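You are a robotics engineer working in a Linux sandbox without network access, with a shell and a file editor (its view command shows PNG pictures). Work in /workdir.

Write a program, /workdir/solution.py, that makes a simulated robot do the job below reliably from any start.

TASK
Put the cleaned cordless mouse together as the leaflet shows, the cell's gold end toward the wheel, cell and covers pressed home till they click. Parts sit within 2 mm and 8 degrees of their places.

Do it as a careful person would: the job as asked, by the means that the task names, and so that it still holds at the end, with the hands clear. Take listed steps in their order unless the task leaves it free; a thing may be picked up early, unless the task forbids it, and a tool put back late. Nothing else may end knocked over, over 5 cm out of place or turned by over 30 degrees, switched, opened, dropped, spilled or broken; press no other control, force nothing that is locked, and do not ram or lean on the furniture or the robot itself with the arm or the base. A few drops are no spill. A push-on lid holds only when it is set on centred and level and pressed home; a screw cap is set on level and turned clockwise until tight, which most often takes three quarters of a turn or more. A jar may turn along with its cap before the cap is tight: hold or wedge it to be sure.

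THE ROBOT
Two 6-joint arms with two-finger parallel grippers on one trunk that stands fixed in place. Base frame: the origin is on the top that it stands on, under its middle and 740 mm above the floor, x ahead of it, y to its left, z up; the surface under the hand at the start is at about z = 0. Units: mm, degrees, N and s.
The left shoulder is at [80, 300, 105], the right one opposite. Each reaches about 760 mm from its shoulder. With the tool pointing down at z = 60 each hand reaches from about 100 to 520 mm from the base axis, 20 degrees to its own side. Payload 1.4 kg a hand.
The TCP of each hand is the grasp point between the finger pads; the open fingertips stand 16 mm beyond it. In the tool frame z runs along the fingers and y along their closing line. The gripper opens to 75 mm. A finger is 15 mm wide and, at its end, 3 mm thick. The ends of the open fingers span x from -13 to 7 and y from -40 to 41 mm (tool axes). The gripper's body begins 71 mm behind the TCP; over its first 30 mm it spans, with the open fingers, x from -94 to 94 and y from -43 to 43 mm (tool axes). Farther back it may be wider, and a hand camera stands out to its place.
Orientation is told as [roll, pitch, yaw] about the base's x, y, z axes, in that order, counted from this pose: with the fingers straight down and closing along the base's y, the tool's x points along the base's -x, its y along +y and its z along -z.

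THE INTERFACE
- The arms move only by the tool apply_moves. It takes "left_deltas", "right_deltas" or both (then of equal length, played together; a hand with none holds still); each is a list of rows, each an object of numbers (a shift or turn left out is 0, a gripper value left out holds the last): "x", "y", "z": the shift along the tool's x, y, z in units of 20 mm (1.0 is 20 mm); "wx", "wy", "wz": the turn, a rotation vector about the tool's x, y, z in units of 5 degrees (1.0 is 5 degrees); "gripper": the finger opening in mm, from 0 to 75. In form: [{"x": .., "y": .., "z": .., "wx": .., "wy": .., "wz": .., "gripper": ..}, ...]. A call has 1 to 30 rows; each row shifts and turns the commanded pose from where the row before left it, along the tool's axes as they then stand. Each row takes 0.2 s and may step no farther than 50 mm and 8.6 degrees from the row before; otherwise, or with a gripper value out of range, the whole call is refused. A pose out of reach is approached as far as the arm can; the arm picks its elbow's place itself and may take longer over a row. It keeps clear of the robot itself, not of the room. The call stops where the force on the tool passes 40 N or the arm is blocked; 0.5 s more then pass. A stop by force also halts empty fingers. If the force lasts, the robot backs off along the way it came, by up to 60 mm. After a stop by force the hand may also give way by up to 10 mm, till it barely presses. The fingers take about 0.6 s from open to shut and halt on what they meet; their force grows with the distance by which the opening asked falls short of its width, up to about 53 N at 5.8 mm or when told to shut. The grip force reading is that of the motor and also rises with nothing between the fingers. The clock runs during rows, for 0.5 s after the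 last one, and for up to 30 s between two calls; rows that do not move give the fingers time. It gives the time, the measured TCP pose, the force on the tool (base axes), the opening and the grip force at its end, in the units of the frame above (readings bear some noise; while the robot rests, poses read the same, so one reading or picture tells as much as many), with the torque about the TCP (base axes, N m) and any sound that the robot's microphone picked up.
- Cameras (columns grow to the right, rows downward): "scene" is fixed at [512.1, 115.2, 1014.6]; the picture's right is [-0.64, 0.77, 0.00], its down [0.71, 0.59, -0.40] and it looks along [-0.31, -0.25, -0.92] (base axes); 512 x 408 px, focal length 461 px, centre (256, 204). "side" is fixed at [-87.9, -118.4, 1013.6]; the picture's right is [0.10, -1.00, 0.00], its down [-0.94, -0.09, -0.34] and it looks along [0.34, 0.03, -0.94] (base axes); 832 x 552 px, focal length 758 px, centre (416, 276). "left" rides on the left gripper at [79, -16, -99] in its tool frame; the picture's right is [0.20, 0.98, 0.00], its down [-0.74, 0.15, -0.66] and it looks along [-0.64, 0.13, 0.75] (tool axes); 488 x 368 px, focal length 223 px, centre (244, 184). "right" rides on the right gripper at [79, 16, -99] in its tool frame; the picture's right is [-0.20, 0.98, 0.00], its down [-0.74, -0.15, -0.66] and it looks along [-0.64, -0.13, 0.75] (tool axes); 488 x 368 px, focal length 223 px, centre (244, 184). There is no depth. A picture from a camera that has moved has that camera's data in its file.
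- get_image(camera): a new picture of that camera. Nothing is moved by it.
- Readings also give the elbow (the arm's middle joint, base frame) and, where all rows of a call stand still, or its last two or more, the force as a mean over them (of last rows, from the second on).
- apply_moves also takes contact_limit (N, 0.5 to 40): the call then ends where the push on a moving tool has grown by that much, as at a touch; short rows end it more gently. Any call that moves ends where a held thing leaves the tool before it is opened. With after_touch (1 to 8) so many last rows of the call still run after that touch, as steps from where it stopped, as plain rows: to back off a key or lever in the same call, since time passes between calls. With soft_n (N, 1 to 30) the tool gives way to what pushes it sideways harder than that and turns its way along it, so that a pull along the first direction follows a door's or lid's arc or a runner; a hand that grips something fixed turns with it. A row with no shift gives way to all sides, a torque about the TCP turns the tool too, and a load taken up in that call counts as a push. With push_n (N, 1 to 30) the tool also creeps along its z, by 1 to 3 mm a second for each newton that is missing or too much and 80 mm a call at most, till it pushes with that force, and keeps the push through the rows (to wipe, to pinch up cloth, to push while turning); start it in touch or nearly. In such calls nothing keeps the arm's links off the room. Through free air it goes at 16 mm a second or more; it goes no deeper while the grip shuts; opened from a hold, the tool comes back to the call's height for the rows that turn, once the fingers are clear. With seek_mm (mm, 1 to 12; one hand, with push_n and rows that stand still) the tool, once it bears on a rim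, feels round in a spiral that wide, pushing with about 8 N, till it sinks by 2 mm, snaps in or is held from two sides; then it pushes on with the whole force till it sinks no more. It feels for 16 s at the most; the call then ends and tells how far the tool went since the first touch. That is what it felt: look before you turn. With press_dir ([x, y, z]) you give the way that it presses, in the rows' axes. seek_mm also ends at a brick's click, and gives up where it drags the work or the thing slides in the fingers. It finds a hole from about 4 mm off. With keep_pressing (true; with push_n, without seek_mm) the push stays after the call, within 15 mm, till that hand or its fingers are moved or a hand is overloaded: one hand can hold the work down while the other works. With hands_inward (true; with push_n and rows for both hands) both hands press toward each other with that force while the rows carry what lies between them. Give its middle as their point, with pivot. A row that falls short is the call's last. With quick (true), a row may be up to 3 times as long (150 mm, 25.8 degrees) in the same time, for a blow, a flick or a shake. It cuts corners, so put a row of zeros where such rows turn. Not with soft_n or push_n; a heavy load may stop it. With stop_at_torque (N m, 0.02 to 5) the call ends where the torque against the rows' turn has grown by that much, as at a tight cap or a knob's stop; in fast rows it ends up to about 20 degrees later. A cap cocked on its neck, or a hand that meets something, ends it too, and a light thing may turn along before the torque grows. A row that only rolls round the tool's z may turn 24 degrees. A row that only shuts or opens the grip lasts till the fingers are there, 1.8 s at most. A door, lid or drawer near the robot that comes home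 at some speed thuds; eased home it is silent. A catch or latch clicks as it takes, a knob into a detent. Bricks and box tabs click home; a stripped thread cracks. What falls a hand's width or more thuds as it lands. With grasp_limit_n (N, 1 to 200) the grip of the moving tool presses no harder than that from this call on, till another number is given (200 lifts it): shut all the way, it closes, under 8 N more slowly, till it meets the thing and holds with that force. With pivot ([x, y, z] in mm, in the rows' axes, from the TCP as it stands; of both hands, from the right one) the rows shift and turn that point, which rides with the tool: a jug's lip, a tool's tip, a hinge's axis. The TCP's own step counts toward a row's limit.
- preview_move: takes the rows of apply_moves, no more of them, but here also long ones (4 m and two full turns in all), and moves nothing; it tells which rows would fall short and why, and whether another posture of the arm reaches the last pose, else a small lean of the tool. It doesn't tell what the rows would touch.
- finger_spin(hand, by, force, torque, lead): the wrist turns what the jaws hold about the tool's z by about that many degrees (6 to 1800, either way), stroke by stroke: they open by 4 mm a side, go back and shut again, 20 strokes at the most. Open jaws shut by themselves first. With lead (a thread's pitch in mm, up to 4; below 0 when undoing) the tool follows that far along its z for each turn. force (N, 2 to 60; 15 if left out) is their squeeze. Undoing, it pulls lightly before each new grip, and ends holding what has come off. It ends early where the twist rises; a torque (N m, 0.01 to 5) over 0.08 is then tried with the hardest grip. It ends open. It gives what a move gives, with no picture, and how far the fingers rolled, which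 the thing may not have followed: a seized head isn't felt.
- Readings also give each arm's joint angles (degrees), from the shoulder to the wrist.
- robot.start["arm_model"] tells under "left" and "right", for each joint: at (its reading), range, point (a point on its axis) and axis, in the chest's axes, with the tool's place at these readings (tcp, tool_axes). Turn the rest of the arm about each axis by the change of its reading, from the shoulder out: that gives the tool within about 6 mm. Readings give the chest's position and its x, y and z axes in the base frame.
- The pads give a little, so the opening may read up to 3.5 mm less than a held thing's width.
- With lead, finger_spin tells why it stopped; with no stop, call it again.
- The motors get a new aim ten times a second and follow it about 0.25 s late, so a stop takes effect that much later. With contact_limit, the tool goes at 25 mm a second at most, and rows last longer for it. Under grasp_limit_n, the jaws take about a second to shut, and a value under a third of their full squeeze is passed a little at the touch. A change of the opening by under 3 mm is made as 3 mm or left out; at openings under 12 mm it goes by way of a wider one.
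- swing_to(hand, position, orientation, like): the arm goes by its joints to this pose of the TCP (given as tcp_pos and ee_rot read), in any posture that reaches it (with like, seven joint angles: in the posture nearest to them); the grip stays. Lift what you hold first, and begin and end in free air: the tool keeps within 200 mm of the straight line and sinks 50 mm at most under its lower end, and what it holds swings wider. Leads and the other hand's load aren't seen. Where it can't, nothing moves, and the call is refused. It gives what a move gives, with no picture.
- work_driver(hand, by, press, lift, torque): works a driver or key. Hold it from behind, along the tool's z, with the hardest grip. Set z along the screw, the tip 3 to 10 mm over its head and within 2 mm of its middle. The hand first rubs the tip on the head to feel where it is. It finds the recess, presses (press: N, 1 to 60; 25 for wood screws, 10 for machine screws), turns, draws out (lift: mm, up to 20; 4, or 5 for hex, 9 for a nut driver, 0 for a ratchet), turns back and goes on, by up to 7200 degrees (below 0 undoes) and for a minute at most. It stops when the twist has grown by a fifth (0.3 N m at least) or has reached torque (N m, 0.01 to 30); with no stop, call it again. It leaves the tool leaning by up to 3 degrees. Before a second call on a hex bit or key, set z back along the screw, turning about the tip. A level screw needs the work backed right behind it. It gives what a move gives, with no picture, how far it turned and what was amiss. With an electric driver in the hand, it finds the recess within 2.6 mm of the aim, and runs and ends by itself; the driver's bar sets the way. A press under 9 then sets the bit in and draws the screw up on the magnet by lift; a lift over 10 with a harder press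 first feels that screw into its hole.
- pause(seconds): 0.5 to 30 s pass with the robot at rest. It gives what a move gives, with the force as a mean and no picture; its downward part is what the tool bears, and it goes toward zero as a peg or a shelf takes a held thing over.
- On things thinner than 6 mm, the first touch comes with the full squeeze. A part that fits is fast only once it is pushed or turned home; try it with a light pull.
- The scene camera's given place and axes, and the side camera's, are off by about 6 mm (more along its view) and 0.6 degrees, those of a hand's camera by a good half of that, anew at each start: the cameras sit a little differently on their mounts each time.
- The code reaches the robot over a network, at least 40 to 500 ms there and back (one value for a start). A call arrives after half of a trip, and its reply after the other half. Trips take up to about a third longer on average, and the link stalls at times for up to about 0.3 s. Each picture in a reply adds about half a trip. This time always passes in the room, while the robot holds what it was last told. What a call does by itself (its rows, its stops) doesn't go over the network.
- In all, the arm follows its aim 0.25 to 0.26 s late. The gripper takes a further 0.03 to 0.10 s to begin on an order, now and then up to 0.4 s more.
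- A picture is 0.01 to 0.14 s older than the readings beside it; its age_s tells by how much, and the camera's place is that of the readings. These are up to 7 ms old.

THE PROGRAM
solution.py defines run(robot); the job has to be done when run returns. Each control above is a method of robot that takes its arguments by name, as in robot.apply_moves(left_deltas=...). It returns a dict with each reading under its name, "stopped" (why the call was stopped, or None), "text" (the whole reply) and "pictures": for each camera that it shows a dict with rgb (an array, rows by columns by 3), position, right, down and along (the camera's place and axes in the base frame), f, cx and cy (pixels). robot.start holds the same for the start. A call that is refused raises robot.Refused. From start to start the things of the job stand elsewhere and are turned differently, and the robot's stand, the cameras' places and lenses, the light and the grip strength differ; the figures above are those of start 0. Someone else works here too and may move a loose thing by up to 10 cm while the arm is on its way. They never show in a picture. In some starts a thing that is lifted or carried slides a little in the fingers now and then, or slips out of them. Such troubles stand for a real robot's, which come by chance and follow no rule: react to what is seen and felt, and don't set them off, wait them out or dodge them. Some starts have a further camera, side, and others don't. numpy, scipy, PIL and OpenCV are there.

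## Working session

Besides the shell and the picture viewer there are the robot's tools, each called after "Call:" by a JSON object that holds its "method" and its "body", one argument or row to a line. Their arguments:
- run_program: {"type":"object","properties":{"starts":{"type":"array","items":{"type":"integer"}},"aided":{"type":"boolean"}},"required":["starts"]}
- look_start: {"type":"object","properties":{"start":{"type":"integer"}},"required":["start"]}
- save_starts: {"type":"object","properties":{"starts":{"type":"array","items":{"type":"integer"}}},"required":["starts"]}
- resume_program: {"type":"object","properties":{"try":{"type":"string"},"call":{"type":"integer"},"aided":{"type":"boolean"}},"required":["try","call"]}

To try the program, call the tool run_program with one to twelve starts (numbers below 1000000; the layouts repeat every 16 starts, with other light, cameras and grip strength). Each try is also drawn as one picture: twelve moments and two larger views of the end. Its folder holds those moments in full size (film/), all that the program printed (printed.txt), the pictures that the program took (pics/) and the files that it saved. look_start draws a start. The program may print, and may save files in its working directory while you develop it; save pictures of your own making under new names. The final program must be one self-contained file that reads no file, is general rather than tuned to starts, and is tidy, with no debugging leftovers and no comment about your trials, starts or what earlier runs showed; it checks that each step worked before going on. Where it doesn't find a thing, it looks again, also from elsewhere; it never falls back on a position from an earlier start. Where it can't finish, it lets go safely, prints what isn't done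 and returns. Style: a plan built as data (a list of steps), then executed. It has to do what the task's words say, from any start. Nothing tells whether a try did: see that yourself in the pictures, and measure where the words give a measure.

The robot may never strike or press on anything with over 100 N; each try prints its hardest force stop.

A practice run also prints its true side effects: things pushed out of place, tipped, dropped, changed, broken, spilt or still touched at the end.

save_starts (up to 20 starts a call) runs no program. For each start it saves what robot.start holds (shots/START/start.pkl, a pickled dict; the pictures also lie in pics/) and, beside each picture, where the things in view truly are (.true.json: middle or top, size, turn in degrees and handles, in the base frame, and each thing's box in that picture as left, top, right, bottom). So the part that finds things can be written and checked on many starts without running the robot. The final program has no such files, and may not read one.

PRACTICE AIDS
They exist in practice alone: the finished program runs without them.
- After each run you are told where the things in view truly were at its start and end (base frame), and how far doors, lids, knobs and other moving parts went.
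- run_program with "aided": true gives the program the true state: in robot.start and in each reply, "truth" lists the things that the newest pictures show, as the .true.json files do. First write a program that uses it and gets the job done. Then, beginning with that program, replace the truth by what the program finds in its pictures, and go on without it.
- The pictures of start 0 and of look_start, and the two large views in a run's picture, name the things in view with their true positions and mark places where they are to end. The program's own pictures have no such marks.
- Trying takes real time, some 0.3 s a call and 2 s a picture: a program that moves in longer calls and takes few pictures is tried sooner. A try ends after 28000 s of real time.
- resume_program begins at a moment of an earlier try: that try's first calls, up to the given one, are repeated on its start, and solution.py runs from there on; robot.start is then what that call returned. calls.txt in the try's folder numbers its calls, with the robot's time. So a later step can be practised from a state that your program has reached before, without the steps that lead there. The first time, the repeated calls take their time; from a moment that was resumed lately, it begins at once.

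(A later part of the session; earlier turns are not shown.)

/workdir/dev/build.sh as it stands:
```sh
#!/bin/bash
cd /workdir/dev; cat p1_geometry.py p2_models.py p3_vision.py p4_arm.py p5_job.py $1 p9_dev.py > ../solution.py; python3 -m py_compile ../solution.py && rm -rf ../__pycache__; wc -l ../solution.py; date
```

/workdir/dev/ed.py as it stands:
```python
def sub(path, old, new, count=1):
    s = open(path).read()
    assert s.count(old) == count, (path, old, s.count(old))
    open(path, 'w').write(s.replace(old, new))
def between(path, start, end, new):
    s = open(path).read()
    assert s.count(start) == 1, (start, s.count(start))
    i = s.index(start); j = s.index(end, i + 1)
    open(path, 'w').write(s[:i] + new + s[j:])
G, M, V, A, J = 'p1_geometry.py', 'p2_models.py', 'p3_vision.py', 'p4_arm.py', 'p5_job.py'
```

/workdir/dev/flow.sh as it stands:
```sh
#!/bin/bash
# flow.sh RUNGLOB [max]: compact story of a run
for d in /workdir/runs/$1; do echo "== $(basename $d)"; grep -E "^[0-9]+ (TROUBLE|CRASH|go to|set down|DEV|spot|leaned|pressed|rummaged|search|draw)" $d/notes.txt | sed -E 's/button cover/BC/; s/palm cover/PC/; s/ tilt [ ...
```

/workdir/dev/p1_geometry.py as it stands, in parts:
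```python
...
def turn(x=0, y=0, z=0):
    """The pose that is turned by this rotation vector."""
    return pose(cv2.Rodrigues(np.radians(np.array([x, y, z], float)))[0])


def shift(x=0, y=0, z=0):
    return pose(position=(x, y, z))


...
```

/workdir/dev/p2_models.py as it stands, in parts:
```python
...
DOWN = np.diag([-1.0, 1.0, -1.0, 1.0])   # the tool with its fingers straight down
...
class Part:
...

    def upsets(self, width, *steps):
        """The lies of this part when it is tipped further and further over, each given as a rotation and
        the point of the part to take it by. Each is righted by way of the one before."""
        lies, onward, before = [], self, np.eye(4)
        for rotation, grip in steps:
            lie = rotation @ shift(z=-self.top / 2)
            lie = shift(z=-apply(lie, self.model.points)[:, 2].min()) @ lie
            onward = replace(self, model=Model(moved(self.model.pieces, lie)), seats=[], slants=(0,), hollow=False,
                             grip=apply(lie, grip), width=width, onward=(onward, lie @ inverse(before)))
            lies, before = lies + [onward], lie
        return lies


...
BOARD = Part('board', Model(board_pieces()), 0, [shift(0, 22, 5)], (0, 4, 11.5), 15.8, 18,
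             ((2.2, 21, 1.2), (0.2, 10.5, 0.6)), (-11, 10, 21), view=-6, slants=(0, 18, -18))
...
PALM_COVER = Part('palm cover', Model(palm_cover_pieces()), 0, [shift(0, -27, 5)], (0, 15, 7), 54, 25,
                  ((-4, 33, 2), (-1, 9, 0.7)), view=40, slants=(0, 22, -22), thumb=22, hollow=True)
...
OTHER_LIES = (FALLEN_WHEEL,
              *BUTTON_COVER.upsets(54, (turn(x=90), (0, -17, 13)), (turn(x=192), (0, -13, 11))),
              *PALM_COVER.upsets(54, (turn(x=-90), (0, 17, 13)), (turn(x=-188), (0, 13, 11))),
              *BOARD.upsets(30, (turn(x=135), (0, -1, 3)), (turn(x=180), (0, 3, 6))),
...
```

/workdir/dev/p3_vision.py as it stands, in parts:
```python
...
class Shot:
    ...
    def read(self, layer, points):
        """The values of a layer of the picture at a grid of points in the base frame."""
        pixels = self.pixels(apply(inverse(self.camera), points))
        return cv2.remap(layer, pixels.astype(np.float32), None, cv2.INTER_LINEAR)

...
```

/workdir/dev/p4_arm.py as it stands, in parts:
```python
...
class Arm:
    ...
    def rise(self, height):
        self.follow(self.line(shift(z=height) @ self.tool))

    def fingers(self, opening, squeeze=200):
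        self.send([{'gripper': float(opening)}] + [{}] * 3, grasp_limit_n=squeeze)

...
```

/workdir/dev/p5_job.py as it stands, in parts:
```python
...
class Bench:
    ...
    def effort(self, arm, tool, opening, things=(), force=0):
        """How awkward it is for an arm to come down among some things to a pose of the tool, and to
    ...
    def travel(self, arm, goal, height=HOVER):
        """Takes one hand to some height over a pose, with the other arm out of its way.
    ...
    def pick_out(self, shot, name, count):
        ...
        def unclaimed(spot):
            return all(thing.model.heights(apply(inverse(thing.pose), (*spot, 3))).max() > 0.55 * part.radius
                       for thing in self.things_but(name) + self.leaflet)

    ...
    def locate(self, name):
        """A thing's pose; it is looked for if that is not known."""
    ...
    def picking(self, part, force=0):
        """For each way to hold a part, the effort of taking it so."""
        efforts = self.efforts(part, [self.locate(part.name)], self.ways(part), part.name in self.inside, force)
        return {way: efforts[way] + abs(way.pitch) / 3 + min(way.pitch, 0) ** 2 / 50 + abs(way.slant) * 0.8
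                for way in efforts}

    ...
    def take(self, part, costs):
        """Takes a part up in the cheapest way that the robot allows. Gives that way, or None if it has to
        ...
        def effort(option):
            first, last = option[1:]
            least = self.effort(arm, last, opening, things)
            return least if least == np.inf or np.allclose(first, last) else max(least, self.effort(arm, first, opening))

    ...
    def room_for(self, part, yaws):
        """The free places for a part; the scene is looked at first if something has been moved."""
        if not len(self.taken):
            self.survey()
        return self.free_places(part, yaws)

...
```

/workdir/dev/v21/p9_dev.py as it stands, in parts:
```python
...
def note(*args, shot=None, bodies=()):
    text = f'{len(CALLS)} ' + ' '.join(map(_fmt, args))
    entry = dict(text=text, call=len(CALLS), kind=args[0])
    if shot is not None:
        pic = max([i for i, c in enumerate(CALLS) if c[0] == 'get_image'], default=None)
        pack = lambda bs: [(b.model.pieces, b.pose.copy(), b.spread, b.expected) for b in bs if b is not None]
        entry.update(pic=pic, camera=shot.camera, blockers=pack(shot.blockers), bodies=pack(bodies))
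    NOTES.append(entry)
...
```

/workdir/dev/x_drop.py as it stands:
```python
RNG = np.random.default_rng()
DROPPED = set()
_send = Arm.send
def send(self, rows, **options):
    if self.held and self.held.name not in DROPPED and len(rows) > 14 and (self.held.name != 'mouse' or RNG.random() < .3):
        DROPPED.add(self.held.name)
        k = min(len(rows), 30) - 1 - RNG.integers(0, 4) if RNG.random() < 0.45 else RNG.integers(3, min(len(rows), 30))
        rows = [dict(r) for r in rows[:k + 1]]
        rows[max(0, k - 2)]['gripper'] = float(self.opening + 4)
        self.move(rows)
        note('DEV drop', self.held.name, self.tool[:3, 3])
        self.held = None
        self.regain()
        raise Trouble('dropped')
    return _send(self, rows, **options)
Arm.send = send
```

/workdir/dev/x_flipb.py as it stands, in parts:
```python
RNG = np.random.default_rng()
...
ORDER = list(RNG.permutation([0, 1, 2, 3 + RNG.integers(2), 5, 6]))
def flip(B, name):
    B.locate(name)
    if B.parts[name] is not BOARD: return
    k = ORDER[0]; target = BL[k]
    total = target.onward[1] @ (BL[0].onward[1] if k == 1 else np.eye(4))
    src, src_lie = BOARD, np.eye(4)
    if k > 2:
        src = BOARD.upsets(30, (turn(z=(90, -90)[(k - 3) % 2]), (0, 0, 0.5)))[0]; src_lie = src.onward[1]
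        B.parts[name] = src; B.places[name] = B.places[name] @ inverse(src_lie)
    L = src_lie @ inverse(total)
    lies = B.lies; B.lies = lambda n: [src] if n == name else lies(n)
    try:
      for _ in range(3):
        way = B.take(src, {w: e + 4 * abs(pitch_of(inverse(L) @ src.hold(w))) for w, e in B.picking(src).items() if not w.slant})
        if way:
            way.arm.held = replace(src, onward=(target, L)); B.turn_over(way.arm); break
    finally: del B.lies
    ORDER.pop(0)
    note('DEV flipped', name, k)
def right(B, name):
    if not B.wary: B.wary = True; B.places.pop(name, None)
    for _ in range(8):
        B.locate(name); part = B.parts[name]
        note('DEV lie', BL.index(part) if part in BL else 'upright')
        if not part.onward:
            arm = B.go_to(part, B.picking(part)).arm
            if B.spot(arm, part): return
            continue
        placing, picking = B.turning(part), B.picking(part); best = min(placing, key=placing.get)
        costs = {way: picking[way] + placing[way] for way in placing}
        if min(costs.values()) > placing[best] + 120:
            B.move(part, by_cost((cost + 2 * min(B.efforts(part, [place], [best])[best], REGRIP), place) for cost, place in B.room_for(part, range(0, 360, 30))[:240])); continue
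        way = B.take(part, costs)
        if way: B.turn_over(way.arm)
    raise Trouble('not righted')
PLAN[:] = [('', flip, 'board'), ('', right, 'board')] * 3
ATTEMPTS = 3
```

View /workdir/w/a.png

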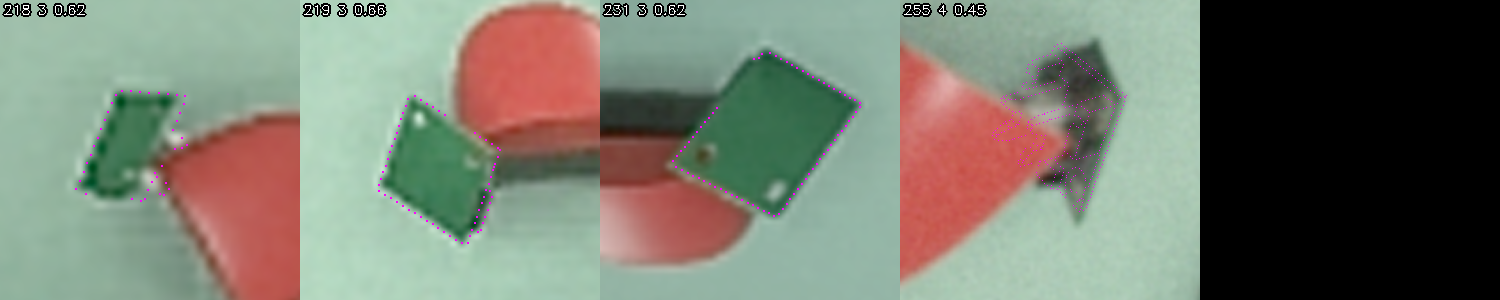

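```bash
cd /workdir/dev; export OMP_NUM_THREADS=1; python3 - <<'E'
s=open('x_flipb.py').read()
i=s.index('def flip'); j=s.index('def right')
s=s[:i]+'''def flip(B, name):
    B.locate(name)
    if B.parts[name] is not BOARD: return
    for _ in range(3):
        way = B.take(BOARD, {w: e + 3 * (40 - abs(w.pitch)) * RNG.random() for w, e in B.picking(BOARD).items() if not w.slant})
        if way: break
    arm = way.arm
    for _, place in B.room_for(BOARD, range(0, 360, 30))[:200:7]:
        tilt = turn(x=RNG.choice([-1, 1]) * RNG.uniform(30, 48)) @ turn(y=-np.sign(way.pitch) * RNG.uniform(0, 40)) if RNG.random() < .6 else turn(y=-np.sign(way.pitch) * 48)
        goal = shift(z=62) @ place @ DOWN @ tilt
        if B.effort(arm, goal, 30) < 60 and B.travel(arm, goal, 10): break
    arm.held = None; arm.fingers(45); arm.rise(30)
    note('DEV flipped', name, np.degrees(np.arccos((arm.tool @ arm.in_hand)[2, 2])))
'''+s[j:]
s=s.replace("ATTEMPTS = 3","ATTEMPTS = 2").replace("* 3\n","* 4\n")
open('x_flipb.py','w').write(s)
E
./build.sh x_flipb.py
```

```text
1961 ../solution.py
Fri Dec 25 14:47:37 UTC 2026
```

Call:
{"method": "run_program", "body": {
  "starts": [2,17,25,29]
}}

```text
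start 2: the program ran to its end; ended at 418 s after 121 calls; force stops 0; side effects: none; picture: runs/023_start2/film.png
truly, at the start (base frame, mm): mouse bottom shell middle [354.0, -154.0, 10.0], turned -46.0 degrees; mouse board middle [162.0, 19.0, 8.0], turned -104.0 degrees; mouse wheel middle [189.0, 176.0, 12.0], turned 12.0 degrees; penlight cell middle [49.0, -79.0, 7.0], turned 7.0 degrees; button cover middle [314.0, -258.0, 14.0], turned -168.0 degrees; palm cover middle [171.0, -345.0, 15.0], turned -121.0 degrees; leaflet middle [567.0, -209.0, 133.0], turned -91.0 degrees; scorched cell middle [279.0, 485.0, 13.0], turned -90.0 degrees; spare cell rest middle [278.0, 485.0, 3.0], turned -90.0 degrees; cell rest middle [268.0, 80.0, 3.0], turned -90.0 degrees; wheel holder middle [318.0, 5.0, 5.0], turned -90.0 degrees; pack cover middle [278.0, 700.0, 20.0], turned -90.0 degrees; battery pack shell middle [278.0, 700.0, 16.0], turned -90.0 degrees; leaflet middle [587.0, 700.0, 133.0], turned -90.0 degrees
truly, at the end (base frame, mm): mouse bottom shell middle [354.0, -154.0, 10.0], turned -46.0 degrees; mouse board middle [263.0, 28.0, 8.0], turned 82.0 degrees; mouse wheel middle [189.0, 176.0, 12.0], turned 12.0 degrees; penlight cell middle [49.0, -79.0, 7.0], turned 7.0 degrees; button cover middle [314.0, -258.0, 14.0], turned -168.0 degrees; palm cover middle [171.0, -345.0, 15.0], turned -121.0 degrees; scorched cell middle [279.0, 485.0, 13.0], turned -90.0 degrees; spare cell rest middle [278.0, 485.0, 3.0], turned -90.0 degrees; pack cover middle [278.0, 700.0, 20.0], turned -90.0 degrees; battery pack shell middle [278.0, 700.0, 16.0], turned -90.0 degrees

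start 17: the program ran to its end; ended at 432 s after 125 calls; force stops 0; side effects: none; picture: runs/023_start17/film.png
truly, at the start (base frame, mm): mouse bottom shell middle [414.0, 114.0, 10.0], turned 15.0 degrees; mouse board middle [235.0, 119.0, 8.0], turned -179.0 degrees; mouse wheel middle [265.0, -25.0, 12.0], turned 175.0 degrees; penlight cell middle [231.0, 351.0, 7.0], turned -73.0 degrees; button cover middle [376.0, -58.0, 14.0], turned 5.0 degrees; palm cover middle [173.0, -168.0, 15.0], turned -126.0 degrees; wheel holder middle [318.0, 205.0, 5.0], turned -90.0 degrees; cell rest middle [268.0, 280.0, 3.0], turned -90.0 degrees; leaflet middle [606.0, 52.0, 133.0], turned -94.0 degrees; scorched cell middle [279.0, 685.0, 13.0], turned -90.0 degrees; spare cell rest middle [278.0, 685.0, 3.0], turned -90.0 degrees
truly, at the end (base frame, mm): mouse bottom shell middle [414.0, 114.0, 10.0], turned 15.0 degrees; mouse board middle [207.0, 34.0, 8.0], turned -118.0 degrees; mouse wheel middle [265.0, -25.0, 12.0], turned 175.0 degrees; penlight cell middle [231.0, 351.0, 7.0], turned -73.0 degrees; button cover middle [376.0, -58.0, 14.0], turned 5.0 degrees; palm cover middle [173.0, -168.0, 15.0], turned -126.0 degrees; scorched cell middle [279.0, 685.0, 13.0], turned -90.0 degrees; spare cell rest middle [278.0, 685.0, 3.0], turned -90.0 degrees; cell rest middle [268.0, 280.0, 3.0], turned -90.0 degrees; wheel holder middle [318.0, 205.0, 5.0], turned -90.0 degrees; pack cover middle [278.0, 900.0, 20.0], turned -90.0 degrees; battery pack shell middle [278.0, 900.0, 16.0], turned -90.0 degrees

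start 25: the program ran to its end; ended at 534 s after 147 calls; force stops 0; side effects: none; picture: runs/023_start25/film.png
truly, at the start (base frame, mm): mouse bottom shell middle [161.0, -16.0, 10.0], turned -100.0 degrees; mouse board middle [341.0, 29.0, 8.0], turned -15.0 degrees; mouse wheel middle [255.0, 158.0, 12.0], turned 88.0 degrees; penlight cell middle [346.0, 290.0, 7.0], turned 20.0 degrees; button cover middle [359.0, 118.0, 14.0], turned -3.0 degrees; palm cover middle [207.0, -126.0, 15.0], turned -36.0 degrees; wheel holder middle [318.0, 205.0, 5.0], turned -90.0 degrees; cell rest middle [268.0, 280.0, 3.0], turned -90.0 degrees; leaflet middle [586.0, 52.0, 133.0], turned -79.0 degrees; scorched cell middle [279.0, 685.0, 13.0], turned -90.0 degrees; spare cell rest middle [278.0, 685.0, 3.0], turned -90.0 degrees
truly, at the end (base frame, mm): mouse bottom shell middle [161.0, -16.0, 10.0], turned -100.0 degrees; mouse board middle [184.0, 107.0, 8.0], turned 97.0 degrees; mouse wheel middle [255.0, 158.0, 12.0], turned 88.0 degrees; penlight cell middle [346.0, 290.0, 7.0], turned 20.0 degrees; button cover middle [295.0, 60.0, 14.0], turned 4.0 degrees; palm cover middle [207.0, -126.0, 15.0], turned -36.0 degrees; scorched cell middle [279.0, 685.0, 13.0], turned -90.0 degrees; spare cell rest middle [278.0, 685.0, 3.0], turned -90.0 degrees; cell rest middle [268.0, 280.0, 3.0], turned -90.0 degrees; wheel holder middle [318.0, 205.0, 5.0], turned -90.0 degrees

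start 29: the program ran to its end; ended at 682 s after 169 calls; force stops 0; side effects: none; picture: runs/023_start29/film.png
truly, at the start (base frame, mm): mouse bottom shell middle [255.0, -35.0, 10.0], turned -25.0 degrees; mouse board middle [341.0, -147.0, 8.0], turned 43.0 degrees; mouse wheel middle [348.0, 104.0, 12.0], turned 159.0 degrees; penlight cell middle [215.0, 322.0, 7.0], turned -58.0 degrees; button cover middle [127.0, -182.0, 14.0], turned -8.0 degrees; palm cover middle [291.0, -232.0, 15.0], turned -136.0 degrees; wheel holder middle [268.0, 155.0, 5.0], turned -90.0 degrees; cell rest middle [218.0, 230.0, 3.0], turned -90.0 degrees; leaflet middle [525.0, 37.0, 133.0], turned -96.0 degrees; scorched cell middle [229.0, 635.0, 13.0], turned -90.0 degrees; spare cell rest middle [228.0, 635.0, 3.0], turned -90.0 degrees
truly, at the end (base frame, mm): mouse bottom shell middle [255.0, -35.0, 10.0], turned -25.0 degrees; mouse board middle [245.0, 30.0, 8.0], turned 92.0 degrees; mouse wheel middle [348.0, 104.0, 12.0], turned 159.0 degrees; penlight cell middle [215.0, 322.0, 7.0], turned -58.0 degrees; button cover middle [127.0, -182.0, 14.0], turned -8.0 degrees; palm cover middle [291.0, -232.0, 15.0], turned -136.0 degrees; scorched cell middle [229.0, 635.0, 13.0], turned -90.0 degrees; spare cell rest middle [228.0, 635.0, 3.0], turned -90.0 degrees; cell rest middle [218.0, 230.0, 3.0], turned -90.0 degrees; pack cover middle [228.0, 850.0, 20.0], turned -90.0 degrees; battery pack shell middle [228.0, 850.0, 16.0], turned -90.0 degrees; wheel holder middle [268.0, 155.0, 5.0], turned -90.0 degrees
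```

```bash
cd /workdir/dev; ./flow.sh '023*' 70 | sed 's/DEV //g'
```

```text
== 023_start17
9 board L -1 -27 0 26|10 see16 78 <214 41 7 176>|12 board L -1 -10 0 21|13 see16 87 <215 46 2 176>|29 flipped board 52|33 lie upright|37 board L -1 0 0 0|38 see16 84 <169 -13 4 -104>|45 board R 1 0 0 12|46 see16 79 <172 -1 2 -105>|59 flipped board 0|63 lie upright|66 board L 1 0 0 0|67 see16 87 <210 16 5 119>|70 board L -1 19 0 8|71 see16 79 <206 19 0 118>|85 flipped board 48|89 lie upright|93 board L 1 0 0 2|94 see16 83 <221 14 1 -56>|101 board R -1 -10 0 10|102 see16 88 <226 17 2 -55>|114 flipped board 47|118 lie upright|121 board L -1 0 0 0|122 see16 85 <200 29 4 -117>|
== 023_start2
9 board L -1 10 0 4|10 see16 86 <157 11 1 -106>|23 flipped board 54|27 lie upright|31 board L -1 0 0 0|32 see16 84 <219 -19 3 158>|34 board L -1 0 0 16|35 see16 85 <218 -20 2 160>|49 flipped board 39|53 lie upright|57 board L -1 0 0 0|58 see16 84 <218 -12 1 -117>|65 board R -1 0 0 1|66 see16 86 <220 -13 0 -117>|79 flipped board 0|83 lie upright|86 board L -1 0 0 0|87 see16 86 <219 -0 1 -90>|95 board R 1 27 0 9|96 see16 81 <233 -1 0 -90>|110 flipped board 51|114 lie upright|117 board L 1 0 0 0|118 see16 87 <261 21 0 81>|
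== 023_start25
9 board L 1 0 0 8|10 see16 86 <332 18 -1 -8>|28 flipped board 46|32 lie upright|36 board L 1 0 0 0|37 see16 87 <262 -0 4 121>|39 board L 1 27 0 16|40 see16 83 <263 6 7 119>|63 !! the grip on the board failed|66 board L -1 10 0 9|67 see16 84 <255 1 -2 115>|81 flipped board 49|85 lie upright|89 board R 1 0 0 0|90 see16 88 <286 -70 0 116>|92 board R 1 0 0 10|93 see16 88 <291 -69 2 115>|106 flipped board 34|110 lie upright|114 board R 1 0 0 0|115 see16 83 <281 -38 -0 -120>|118 board R -1 0 0 0|119 see16 85 <278 -38 0 -120>|133 flipped board 43|137 lie upright|142 board L -1 0 0 0|143 see16 86 <170 103 0 97>|
== 023_start29
8 board R 1 0 0 5|9 see16 87 <341 -139 -1 44>|23 flipped board 1|27 lie upright|31 board L 1 0 0 0|32 see16 88 <189 11 7 117>|35 board L -1 0 0 24|36 see16 84 <187 12 4 118>|50 flipped board 43|54 lie upright|58 board L -1 0 0 0|59 see16 88 <183 19 5 -87>|62 board L 1 10 0 3|63 see16 84 <179 15 4 -87>|76 flipped board 57|80 lie upright|84 board R -1 0 0 0|85 see16 81 <212 21 2 48>|92 board L 1 10 0 11|93 see16 86 <207 -5 2 47>|111 flipped board 57|115 lie 1|118 board L 1 19 0 94|119 see16 52 <236 11 -7 91>|121 see16 56 <77 205 0 -90>|125 lie 1|128 board L 1 19 0 95|129 see16 51 <236 13 -7 91>|131 see16 56 <84 192 15 -90>|134 search board 0 <237 24 -7 27>|137 search board 0 <75 -364 3 71>|140 search board 0 <424 -373 -0 110>|143 search board 0 <243 226 -10 -101>|146 search board 0 None|149 search board 0 None|155 search board 0 <235 29 0 148>|158 search board 0 <398 214 1 164>|161 search board 0 <244 38 -0 91>|161 lie upright|165 board R -1 0 -18 39|166 see16 78 <239 48 3 92>|
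```

```bash
cd /workdir/dev; export OMP_NUM_THREADS=1; grep -E "^(11[2-9]|12[0-9]|16[0-9]) " ../runs/023_start29/notes.txt | cut -c1-120; python3 show.py 023_start29 115,119,129,166 90 300 4 raw
```

```text
115 survey scene board 16 0.63 <233.9 27.3 0.0 yaw 94.1 tilt 0.3>
115 DEV lie 1
118 go to board left 1 19 0 94.93
119 spot board 16 0.52 0.45 <236.9 11.8 -7.7 yaw 91.9 tilt 0.8>
121 spot board 16 0.56 0.54 <77.6 205.5 0.5 yaw -90.3 tilt 0.4>
125 survey scene board 16 0.62 <233.9 27.3 0.0 yaw 94.2 tilt 0.3>
125 DEV lie 1
128 go to board left 1 19 0 95.31
129 spot board 16 0.51 0.46 <236.5 13.3 -7.8 yaw 91.6 tilt 0.6>
161 search board 0.75 <244.4 38.7 -0.2 yaw 91.4 tilt 0.2>
161 DEV lie upright
165 go to board right -1 0 -18 39.31
166 spot board 16 0.78 0.91 <239.2 48.1 3.9 yaw 92.4 tilt 1.2>
169 cpu 352.14
```

View /workdir/w/a.png

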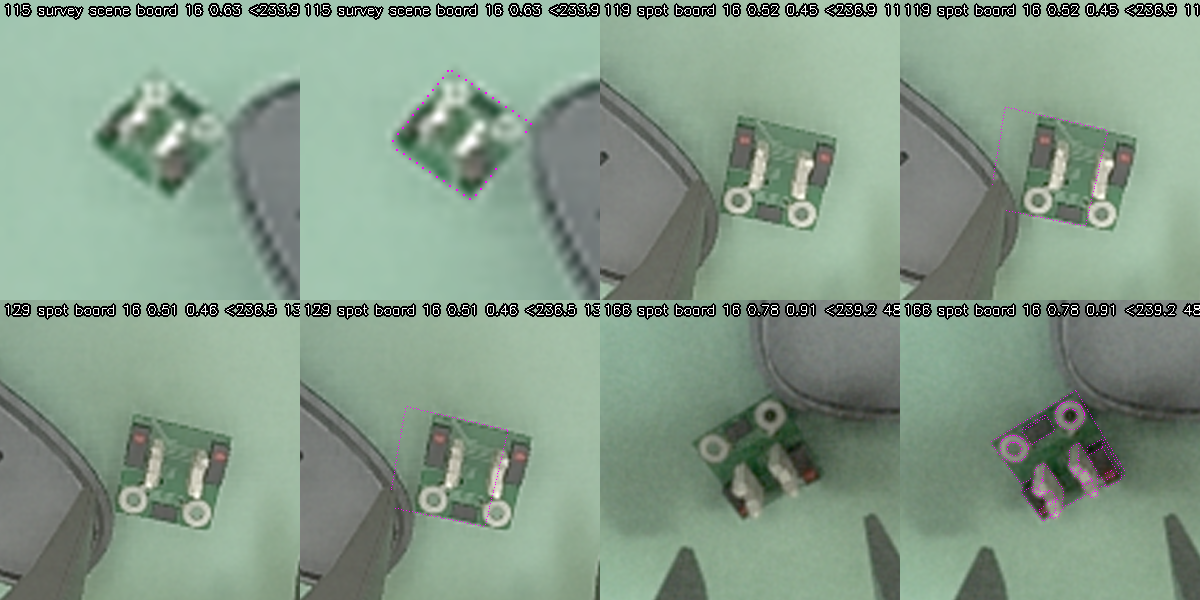

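```bash
cd /workdir/dev; export OMP_NUM_THREADS=1; python3 - <<'E'
from ed import *
sub(J, ".max() > 0.55 * part.radius\n", ".max() > 0\n")
between(M, "              *PALM_COVER.upsets(54", "\n\n", "              *PALM_COVER.upsets((turn(x=-90), (0, 17, 13)), (turn(x=-188), (0, 13, 11))))")
sub(M, "upsets(54, ", "upsets(")
sub(M, "upsets(self, width, *steps)", "upsets(self, *steps)")
sub(M, " width=width,", "")
s=open('x_drop.py').read()
s=s.replace("len(rows) > 14 and (self.held.name != 'mouse' or RNG.random() < .3)","len(rows) > 10 and self.held.name != 'mouse'").replace("RNG.integers(0, 4) if RNG.random() < 0.45","RNG.integers(0, 3) if RNG.random() < 0.9")
open('x_drop2.py','w').write(s)
E
tail -8 p2_models.py; ./build.sh x_drop2.py
```

```text
PARTS = (MOUSE, BOARD, WHEEL, CELL, BUTTON_COVER, PALM_COVER)
OTHER_LIES = (FALLEN_WHEEL,
              *BUTTON_COVER.upsets(54, (turn(x=90), (0, -17, 13)), (turn(x=192), (0, -13, 11))),
              *PALM_COVER.upsets(54, (turn(x=-90), (0, 17, 13)), (turn(x=-188), (0, 13, 11))),
              *BOARD.upsets(30, (turn(x=135), (0, -1, 3)), (turn(x=180), (0, 3, 6))),
              *BOARD.upsets(30, (turn(x=-112), (0, 3, 3))),
              *(BOARD.upsets(30, (turn(x=tilt) @ turn(z=side), (-side / 45, 0, 1.5)))[0]
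                for tilt in (94, 127) for side in (90, -90)))
1927 ../solution.py
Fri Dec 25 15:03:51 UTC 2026Traceback (most recent call last):
  File "<stdin>", line 3, in <module>
  File "/workdir/dev/ed.py", line 8, in between
    i = s.index(start); j = s.index(end, i + 1)
                            ~~~~~~~^^^^^^^^^^^^
ValueError: substring not found
cat: x_drop2.py: No such file or directory
```

Call:
{"method": "run_program", "body": {
  "starts": [98,102,103,104,96,105,107,110]
}}

```text
start 98: the program ran to its end; ended at 585 s after 293 calls; force stops 0; side effects: none; picture: runs/024_start98/film.png
truly, at the start (base frame, mm): mouse bottom shell middle [354.0, -154.0, 10.0], turned -46.0 degrees; mouse board middle [162.0, 19.0, 8.0], turned -104.0 degrees; mouse wheel middle [189.0, 176.0, 12.0], turned 12.0 degrees; penlight cell middle [49.0, -79.0, 7.0], turned 7.0 degrees; button cover middle [314.0, -258.0, 14.0], turned -168.0 degrees; palm cover middle [171.0, -345.0, 15.0], turned -121.0 degrees; leaflet middle [567.0, -209.0, 133.0], turned -91.0 degrees; scorched cell middle [279.0, 485.0, 13.0], turned -90.0 degrees; spare cell rest middle [278.0, 485.0, 3.0], turned -90.0 degrees; cell rest middle [268.0, 80.0, 3.0], turned -90.0 degrees; wheel holder middle [318.0, 5.0, 5.0], turned -90.0 degrees; pack cover middle [278.0, 700.0, 20.0], turned -90.0 degrees; battery pack shell middle [278.0, 700.0, 16.0], turned -90.0 degrees; leaflet middle [587.0, 700.0, 133.0], turned -90.0 degrees
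truly, at the end (base frame, mm): mouse bottom shell middle [204.0, -55.0, 10.0], turned -60.0 degrees; mouse board middle [222.0, -45.0, 13.0], turned -60.0 degrees; mouse wheel middle [226.0, -43.0, 19.0], turned 120.0 degrees; penlight cell middle [185.0, -66.0, 14.0], turned -63.0 degrees; button cover middle [227.0, -42.0, 20.0], turned -59.0 degrees; palm cover middle [180.0, -69.0, 20.0], turned -59.0 degrees; scorched cell middle [279.0, 485.0, 13.0], turned -90.0 degrees; spare cell rest middle [278.0, 485.0, 3.0], turned -90.0 degrees; pack cover middle [278.0, 700.0, 20.0], turned -90.0 degrees; battery pack shell middle [278.0, 700.0, 16.0], turned -90.0 degrees

start 102: the program ran to its end; ended at 692 s after 314 calls; force stops 0; side effects: none; picture: runs/024_start102/film.png
truly, at the start (base frame, mm): mouse bottom shell middle [370.0, 165.0, 10.0], turned 8.0 degrees; mouse board middle [123.0, 96.0, 8.0], turned -6.0 degrees; mouse wheel middle [272.0, -113.0, 12.0], turned -92.0 degrees; penlight cell middle [289.0, 78.0, 7.0], turned -71.0 degrees; button cover middle [131.0, -97.0, 14.0], turned 95.0 degrees; palm cover middle [290.0, -215.0, 15.0], turned -53.0 degrees; wheel holder middle [268.0, 155.0, 5.0], turned -90.0 degrees; cell rest middle [218.0, 230.0, 3.0], turned -90.0 degrees; leaflet middle [539.0, -46.0, 133.0], turned -87.0 degrees; scorched cell middle [229.0, 635.0, 13.0], turned -90.0 degrees; spare cell rest middle [228.0, 635.0, 3.0], turned -90.0 degrees
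truly, at the end (base frame, mm): mouse bottom shell middle [215.0, 10.0, 10.0], turned -92.0 degrees; mouse board middle [237.0, 10.0, 13.0], turned -91.0 degrees; mouse wheel middle [240.0, 10.0, 19.0], turned -91.0 degrees; penlight cell middle [194.0, 11.0, 14.0], turned -92.0 degrees; button cover middle [242.0, 9.0, 20.0], turned -93.0 degrees; palm cover middle [188.0, 11.0, 20.0], turned -92.0 degrees; scorched cell middle [229.0, 635.0, 13.0], turned -90.0 degrees; spare cell rest middle [228.0, 635.0, 3.0], turned -90.0 degrees; cell rest middle [218.0, 230.0, 3.0], turned -90.0 degrees; pack cover middle [228.0, 850.0, 20.0], turned -90.0 degrees; battery pack shell middle [228.0, 850.0, 16.0], turned -90.0 degrees; wheel holder middle [268.0, 155.0, 5.0], turned -90.0 degrees

start 103: the program ran to its end; ended at 1803 s after 908 calls; force stops 0; side effects: none; picture: runs/024_start103/film.png
truly, at the start (base frame, mm): mouse bottom shell middle [205.0, -246.0, 10.0], turned 57.0 degrees; mouse board middle [188.0, 162.0, 8.0], turned -103.0 degrees; mouse wheel middle [192.0, -40.0, 12.0], turned 97.0 degrees; penlight cell middle [280.0, 48.0, 7.0], turned 66.0 degrees; button cover middle [114.0, 6.0, 14.0], turned -133.0 degrees; palm cover middle [368.0, 0.0, 15.0], turned 179.0 degrees; wheel holder middle [268.0, 205.0, 5.0], turned -90.0 degrees; cell rest middle [218.0, 280.0, 3.0], turned -90.0 degrees; leaflet middle [557.0, 70.0, 133.0], turned -91.0 degrees
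truly, at the end (base frame, mm): mouse bottom shell middle [267.0, -152.0, 10.0], turned 101.0 degrees; mouse board middle [246.0, -157.0, 13.0], turned 101.0 degrees; mouse wheel middle [242.0, -158.0, 19.0], turned 101.0 degrees; penlight cell middle [288.0, -149.0, 14.0], turned 100.0 degrees; button cover middle [241.0, -157.0, 20.0], turned 100.0 degrees; palm cover middle [294.0, -147.0, 20.0], turned 100.0 degrees; cell rest middle [218.0, 280.0, 3.0], turned -90.0 degrees; wheel holder middle [268.0, 205.0, 5.0], turned -90.0 degrees

start 104: the program ran to its end; ended at 539 s after 249 calls; force stops 0; side effects: none; picture: runs/024_start104/film.png
truly, at the start (base frame, mm): mouse bottom shell middle [204.0, -49.0, 10.0], turned 173.0 degrees; mouse board middle [461.0, 182.0, 8.0], turned 124.0 degrees; mouse wheel middle [323.0, 61.0, 12.0], turned -102.0 degrees; penlight cell middle [374.0, 159.0, 7.0], turned 10.0 degrees; button cover middle [168.0, 212.0, 14.0], turned -113.0 degrees; palm cover middle [308.0, -151.0, 15.0], turned 135.0 degrees; cell rest middle [268.0, 230.0, 3.0], turned -90.0 degrees; wheel holder middle [318.0, 155.0, 5.0], turned -90.0 degrees; leaflet middle [599.0, 23.0, 133.0], turned -91.0 degrees; scorched cell middle [279.0, 635.0, 13.0], turned -90.0 degrees; spare cell rest middle [278.0, 635.0, 3.0], turned -90.0 degrees
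truly, at the end (base frame, mm): mouse bottom shell middle [216.0, 14.0, 10.0], turned 92.0 degrees; mouse board middle [194.0, 13.0, 13.0], turned 92.0 degrees; mouse wheel middle [190.0, 13.0, 19.0], turned -88.0 degrees; penlight cell middle [236.0, 15.0, 14.0], turned 92.0 degrees; button cover middle [189.0, 13.0, 20.0], turned 91.0 degrees; palm cover middle [243.0, 15.0, 20.0], turned 91.0 degrees; scorched cell middle [279.0, 635.0, 13.0], turned -90.0 degrees; spare cell rest middle [278.0, 635.0, 3.0], turned -90.0 degrees; cell rest middle [268.0, 230.0, 3.0], turned -90.0 degrees; pack cover middle [278.0, 850.0, 20.0], turned -90.0 degrees; battery pack shell middle [278.0, 850.0, 16.0], turned -90.0 degrees

start 96: the program ran to its end; ended at 571 s after 289 calls; force stops 0; side effects: none; picture: runs/024_start96/film.png
truly, at the start (base frame, mm): mouse bottom shell middle [265.0, 178.0, 10.0], turned -116.0 degrees; mouse board middle [192.0, -316.0, 8.0], turned -93.0 degrees; mouse wheel middle [285.0, -147.0, 12.0], turned 2.0 degrees; penlight cell middle [198.0, -60.0, 7.0], turned -169.0 degrees; button cover middle [237.0, -216.0, 14.0], turned 116.0 degrees; palm cover middle [274.0, -318.0, 15.0], turned 163.0 degrees; leaflet middle [570.0, -262.0, 133.0], turned -87.0 degrees; scorched cell middle [279.0, 485.0, 13.0], turned -90.0 degrees; spare cell rest middle [278.0, 485.0, 3.0], turned -90.0 degrees; cell rest middle [268.0, 80.0, 3.0], turned -90.0 degrees; wheel holder middle [318.0, 5.0, 5.0], turned -90.0 degrees; pack cover middle [278.0, 700.0, 20.0], turned -90.0 degrees; battery pack shell middle [278.0, 700.0, 16.0], turned -90.0 degrees; leaflet middle [587.0, 700.0, 133.0], turned -90.0 degrees
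truly, at the end (base frame, mm): mouse bottom shell middle [163.0, 101.0, 10.0], turned 118.0 degrees; mouse board middle [144.0, 91.0, 13.0], turned 119.0 degrees; mouse wheel middle [140.0, 89.0, 19.0], turned -62.0 degrees; penlight cell middle [182.0, 111.0, 13.0], turned 117.0 degrees; button cover middle [139.0, 88.0, 20.0], turned 118.0 degrees; palm cover middle [187.0, 114.0, 20.0], turned 118.0 degrees; scorched cell middle [279.0, 485.0, 13.0], turned -90.0 degrees; spare cell rest middle [278.0, 485.0, 3.0], turned -90.0 degrees; pack cover middle [278.0, 700.0, 20.0], turned -90.0 degrees; battery pack shell middle [278.0, 700.0, 16.0], turned -90.0 degrees

start 105: the program ran to its end; ended at 492 s after 272 calls; force stops 0; side effects: none; picture: runs/024_start105/film.png
truly, at the start (base frame, mm): mouse bottom shell middle [161.0, -16.0, 10.0], turned -100.0 degrees; mouse board middle [341.0, 29.0, 8.0], turned -15.0 degrees; mouse wheel middle [255.0, 158.0, 12.0], turned 88.0 degrees; penlight cell middle [346.0, 290.0, 7.0], turned 20.0 degrees; button cover middle [359.0, 118.0, 14.0], turned -3.0 degrees; palm cover middle [207.0, -126.0, 15.0], turned -36.0 degrees; wheel holder middle [318.0, 205.0, 5.0], turned -90.0 degrees; cell rest middle [268.0, 280.0, 3.0], turned -90.0 degrees; leaflet middle [586.0, 52.0, 133.0], turned -79.0 degrees
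truly, at the end (base frame, mm): mouse bottom shell middle [205.0, -6.0, 10.0], turned 90.0 degrees; mouse board middle [183.0, -6.0, 13.0], turned 91.0 degrees; mouse wheel middle [180.0, -6.0, 19.0], turned 91.0 degrees; penlight cell middle [226.0, -6.0, 14.0], turned 89.0 degrees; button cover middle [178.0, -6.0, 20.0], turned 91.0 degrees; palm cover middle [232.0, -6.0, 20.0], turned 91.0 degrees; cell rest middle [268.0, 280.0, 3.0], turned -90.0 degrees; wheel holder middle [318.0, 205.0, 5.0], turned -90.0 degrees

start 107: the program ran to its end; ended at 528 s after 273 calls; force stops 0; side effects: none; picture: runs/024_start107/film.png
truly, at the start (base frame, mm): mouse bottom shell middle [189.0, -41.0, 10.0], turned -84.0 degrees; mouse board middle [120.0, -230.0, 8.0], turned -122.0 degrees; mouse wheel middle [216.0, -214.0, 12.0], turned -62.0 degrees; penlight cell middle [338.0, 15.0, 7.0], turned -51.0 degrees; button cover middle [327.0, -147.0, 14.0], turned -126.0 degrees; palm cover middle [167.0, -375.0, 15.0], turned -140.0 degrees; cell rest middle [218.0, 130.0, 3.0], turned -90.0 degrees; wheel holder middle [268.0, 55.0, 5.0], turned -90.0 degrees; leaflet middle [535.0, -33.0, 133.0], turned -79.0 degrees
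truly, at the end (base frame, mm): mouse bottom shell middle [187.0, -41.0, 10.0], turned -83.0 degrees; mouse board middle [209.0, -39.0, 13.0], turned -83.0 degrees; mouse wheel middle [213.0, -39.0, 19.0], turned -83.0 degrees; penlight cell middle [167.0, -44.0, 13.0], turned -83.0 degrees; button cover middle [214.0, -38.0, 20.0], turned -82.0 degrees; palm cover middle [160.0, -45.0, 20.0], turned -83.0 degrees; scorched cell middle [229.0, 535.0, 13.0], turned -90.0 degrees; spare cell rest middle [228.0, 535.0, 3.0], turned -90.0 degrees; cell rest middle [218.0, 130.0, 3.0], turned -90.0 degrees

start 110: the program ran to its end; ended at 500 s after 262 calls; force stops 0; side effects: none; picture: runs/024_start110/film.png
truly, at the start (base frame, mm): mouse bottom shell middle [88.0, 131.0, 10.0], turned 170.0 degrees; mouse board middle [101.0, -10.0, 8.0], turned -134.0 degrees; mouse wheel middle [247.0, 91.0, 12.0], turned -167.0 degrees; penlight cell middle [284.0, -22.0, 7.0], turned 61.0 degrees; button cover middle [154.0, -128.0, 14.0], turned 63.0 degrees; palm cover middle [320.0, -112.0, 15.0], turned -177.0 degrees; cell rest middle [268.0, 230.0, 3.0], turned -90.0 degrees; wheel holder middle [318.0, 155.0, 5.0], turned -90.0 degrees; leaflet middle [593.0, -109.0, 133.0], turned -94.0 degrees; scorched cell middle [279.0, 635.0, 13.0], turned -90.0 degrees; spare cell rest middle [278.0, 635.0, 3.0], turned -90.0 degrees
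truly, at the end (base frame, mm): mouse bottom shell middle [188.0, 45.0, 10.0], turned -135.0 degrees; mouse board middle [204.0, 30.0, 13.0], turned -134.0 degrees; mouse wheel middle [206.0, 27.0, 19.0], turned -134.0 degrees; penlight cell middle [173.0, 59.0, 14.0], turned -135.0 degrees; button cover middle [207.0, 25.0, 20.0], turned -135.0 degrees; palm cover middle [169.0, 64.0, 20.0], turned -135.0 degrees; scorched cell middle [279.0, 635.0, 13.0], turned -90.0 degrees; spare cell rest middle [278.0, 635.0, 3.0], turned -90.0 degrees; cell rest middle [268.0, 230.0, 3.0], turned -90.0 degrees; pack cover middle [278.0, 850.0, 20.0], turned -90.0 degrees; battery pack shell middle [278.0, 850.0, 16.0], turned -90.0 degrees
```

```bash
cd /workdir/dev; export OMP_NUM_THREADS=1; python3 - <<'E'
from ed import *
s=open(M).read(); i=s.index("              *PALM_COVER.upsets(54")
open(M,'w').write(s[:i]+"              *PALM_COVER.upsets((turn(x=-90), (0, 17, 13)), (turn(x=-188), (0, 13, 11))))\n\n\n")
sub(M, "upsets(54, ", "upsets(")
sub(M, "upsets(self, width, *steps)", "upsets(self, *steps)")
sub(M, " width=width,", "")
s=open('x_drop.py').read()
s=s.replace("len(rows) > 14 and (self.held.name != 'mouse' or RNG.random() < .3)","len(rows) > 10 and self.held.name != 'mouse'").replace("RNG.integers(0, 4) if RNG.random() < 0.45","RNG.integers(0, 3) if RNG.random() < 0.9")
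open('x_drop2.py','w').write(s)
E
tail -6 p2_models.py; grep -c "part.radius$" p5_job.py; ./flow.sh '024_start103' 150;  grep -c TROUBLE ../runs/024*/notes.txt
```

```text
PARTS = (MOUSE, BOARD, WHEEL, CELL, BUTTON_COVER, PALM_COVER)
OTHER_LIES = (FALLEN_WHEEL,
              *BUTTON_COVER.upsets((turn(x=90), (0, -17, 13)), (turn(x=192), (0, -13, 11))),
              *PALM_COVER.upsets((turn(x=-90), (0, 17, 13)), (turn(x=-188), (0, 13, 11))))


0
== 024_start103
8 mouse R 1 0 0 0|9 see18 84 <202 -245 0 57>|25 !! the mouse slipped|31 mouse R 1 10 0 13|32 see18 87 <218 -227 1 54>|45 !! the mouse slipped|51 board L -1 10 0 22|52 see16 87 <189 155 -0 -110>|68 see18 81 <248 -172 15 95>|417 !! the board does not go home|422 !! the board slipped|430 board L -1 10 0 62|431 see16 84 <405 91 3 178>|452 !! the board needs another grip|460 set down board <350 100 0 178> 8|472 board L 1 10 0 8|473 see16 84 <340 109 0 179>|490 set down board <190 40 0 60> 9|505 board R 1 10 0 11|506 see16 87 <191 49 3 61>|527 see18 79 <260 -153 -0 101>|532 !! the board slipped|539 mouse R 1 19 0 26|540 rummaged board- 0 0 0 [-6 25 11 -8 12 -1]|544 board R 1 0 0 29|545 see28 81 <263 -151 -0 101>|553 !! the grip on the board failed|560 mouse R 1 19 0 25|561 rummaged board- 0 0 0 [-8 25 12 -8 14 -1]|565 board R 1 10 0 49|566 see29 80 <260 -152 1 101>|574 draw out 1 13 0|579 see18 80 <260 -151 2 101>|601 wheel R 1 10 0 5|602 see12 88 <193 -42 14 97>|613 see21 83 <262 -152 2 101>|625 !! the wheel is not home|631 wheel L -1 10 0 15|632 see32 75 <254 -170 13 100>|646 draw out 1 22 0|648 !! the wheel needs another grip|658 !! the wheel slipped|666 wheel R 1 0 0 25|667 see12 88 <242 7 13 107>|682 see21 77 <261 -152 1 101>|730 cell R 1 10 0 21|731 see7 91 <279 46 12 66>|744 see30 82 <262 -153 2 101>|761 9+|770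 BC L -1 10 0 40|771 see29 84 <108 -7 2 -134>|789 see30 76 <262 -169 13 101>|808 9+|819 PC R 1 0 0 17|820 see29 78 <371 -3 -0 179>|833 !! the PC has slid in the fingers|839 set down PC <230 0 0 150> -33|850 PC R 1 -10 0 28|851 see29 82 <230 -3 -0 149>|863 see34 74 <263 -153 -1 101>|879 9-|882 17-|888 PC R 1 0 0 15|890 see34 89 <266 -155 -1 99>|905 pressed+|
../runs/024_start102/notes.txt:1
../runs/024_start103/notes.txt:11
../runs/024_start104/notes.txt:0
../runs/024_start105/notes.txt:0
../runs/024_start107/notes.txt:0
../runs/024_start110/notes.txt:0
../runs/024_start96/notes.txt:0
../runs/024_start98/notes.txt:0
```

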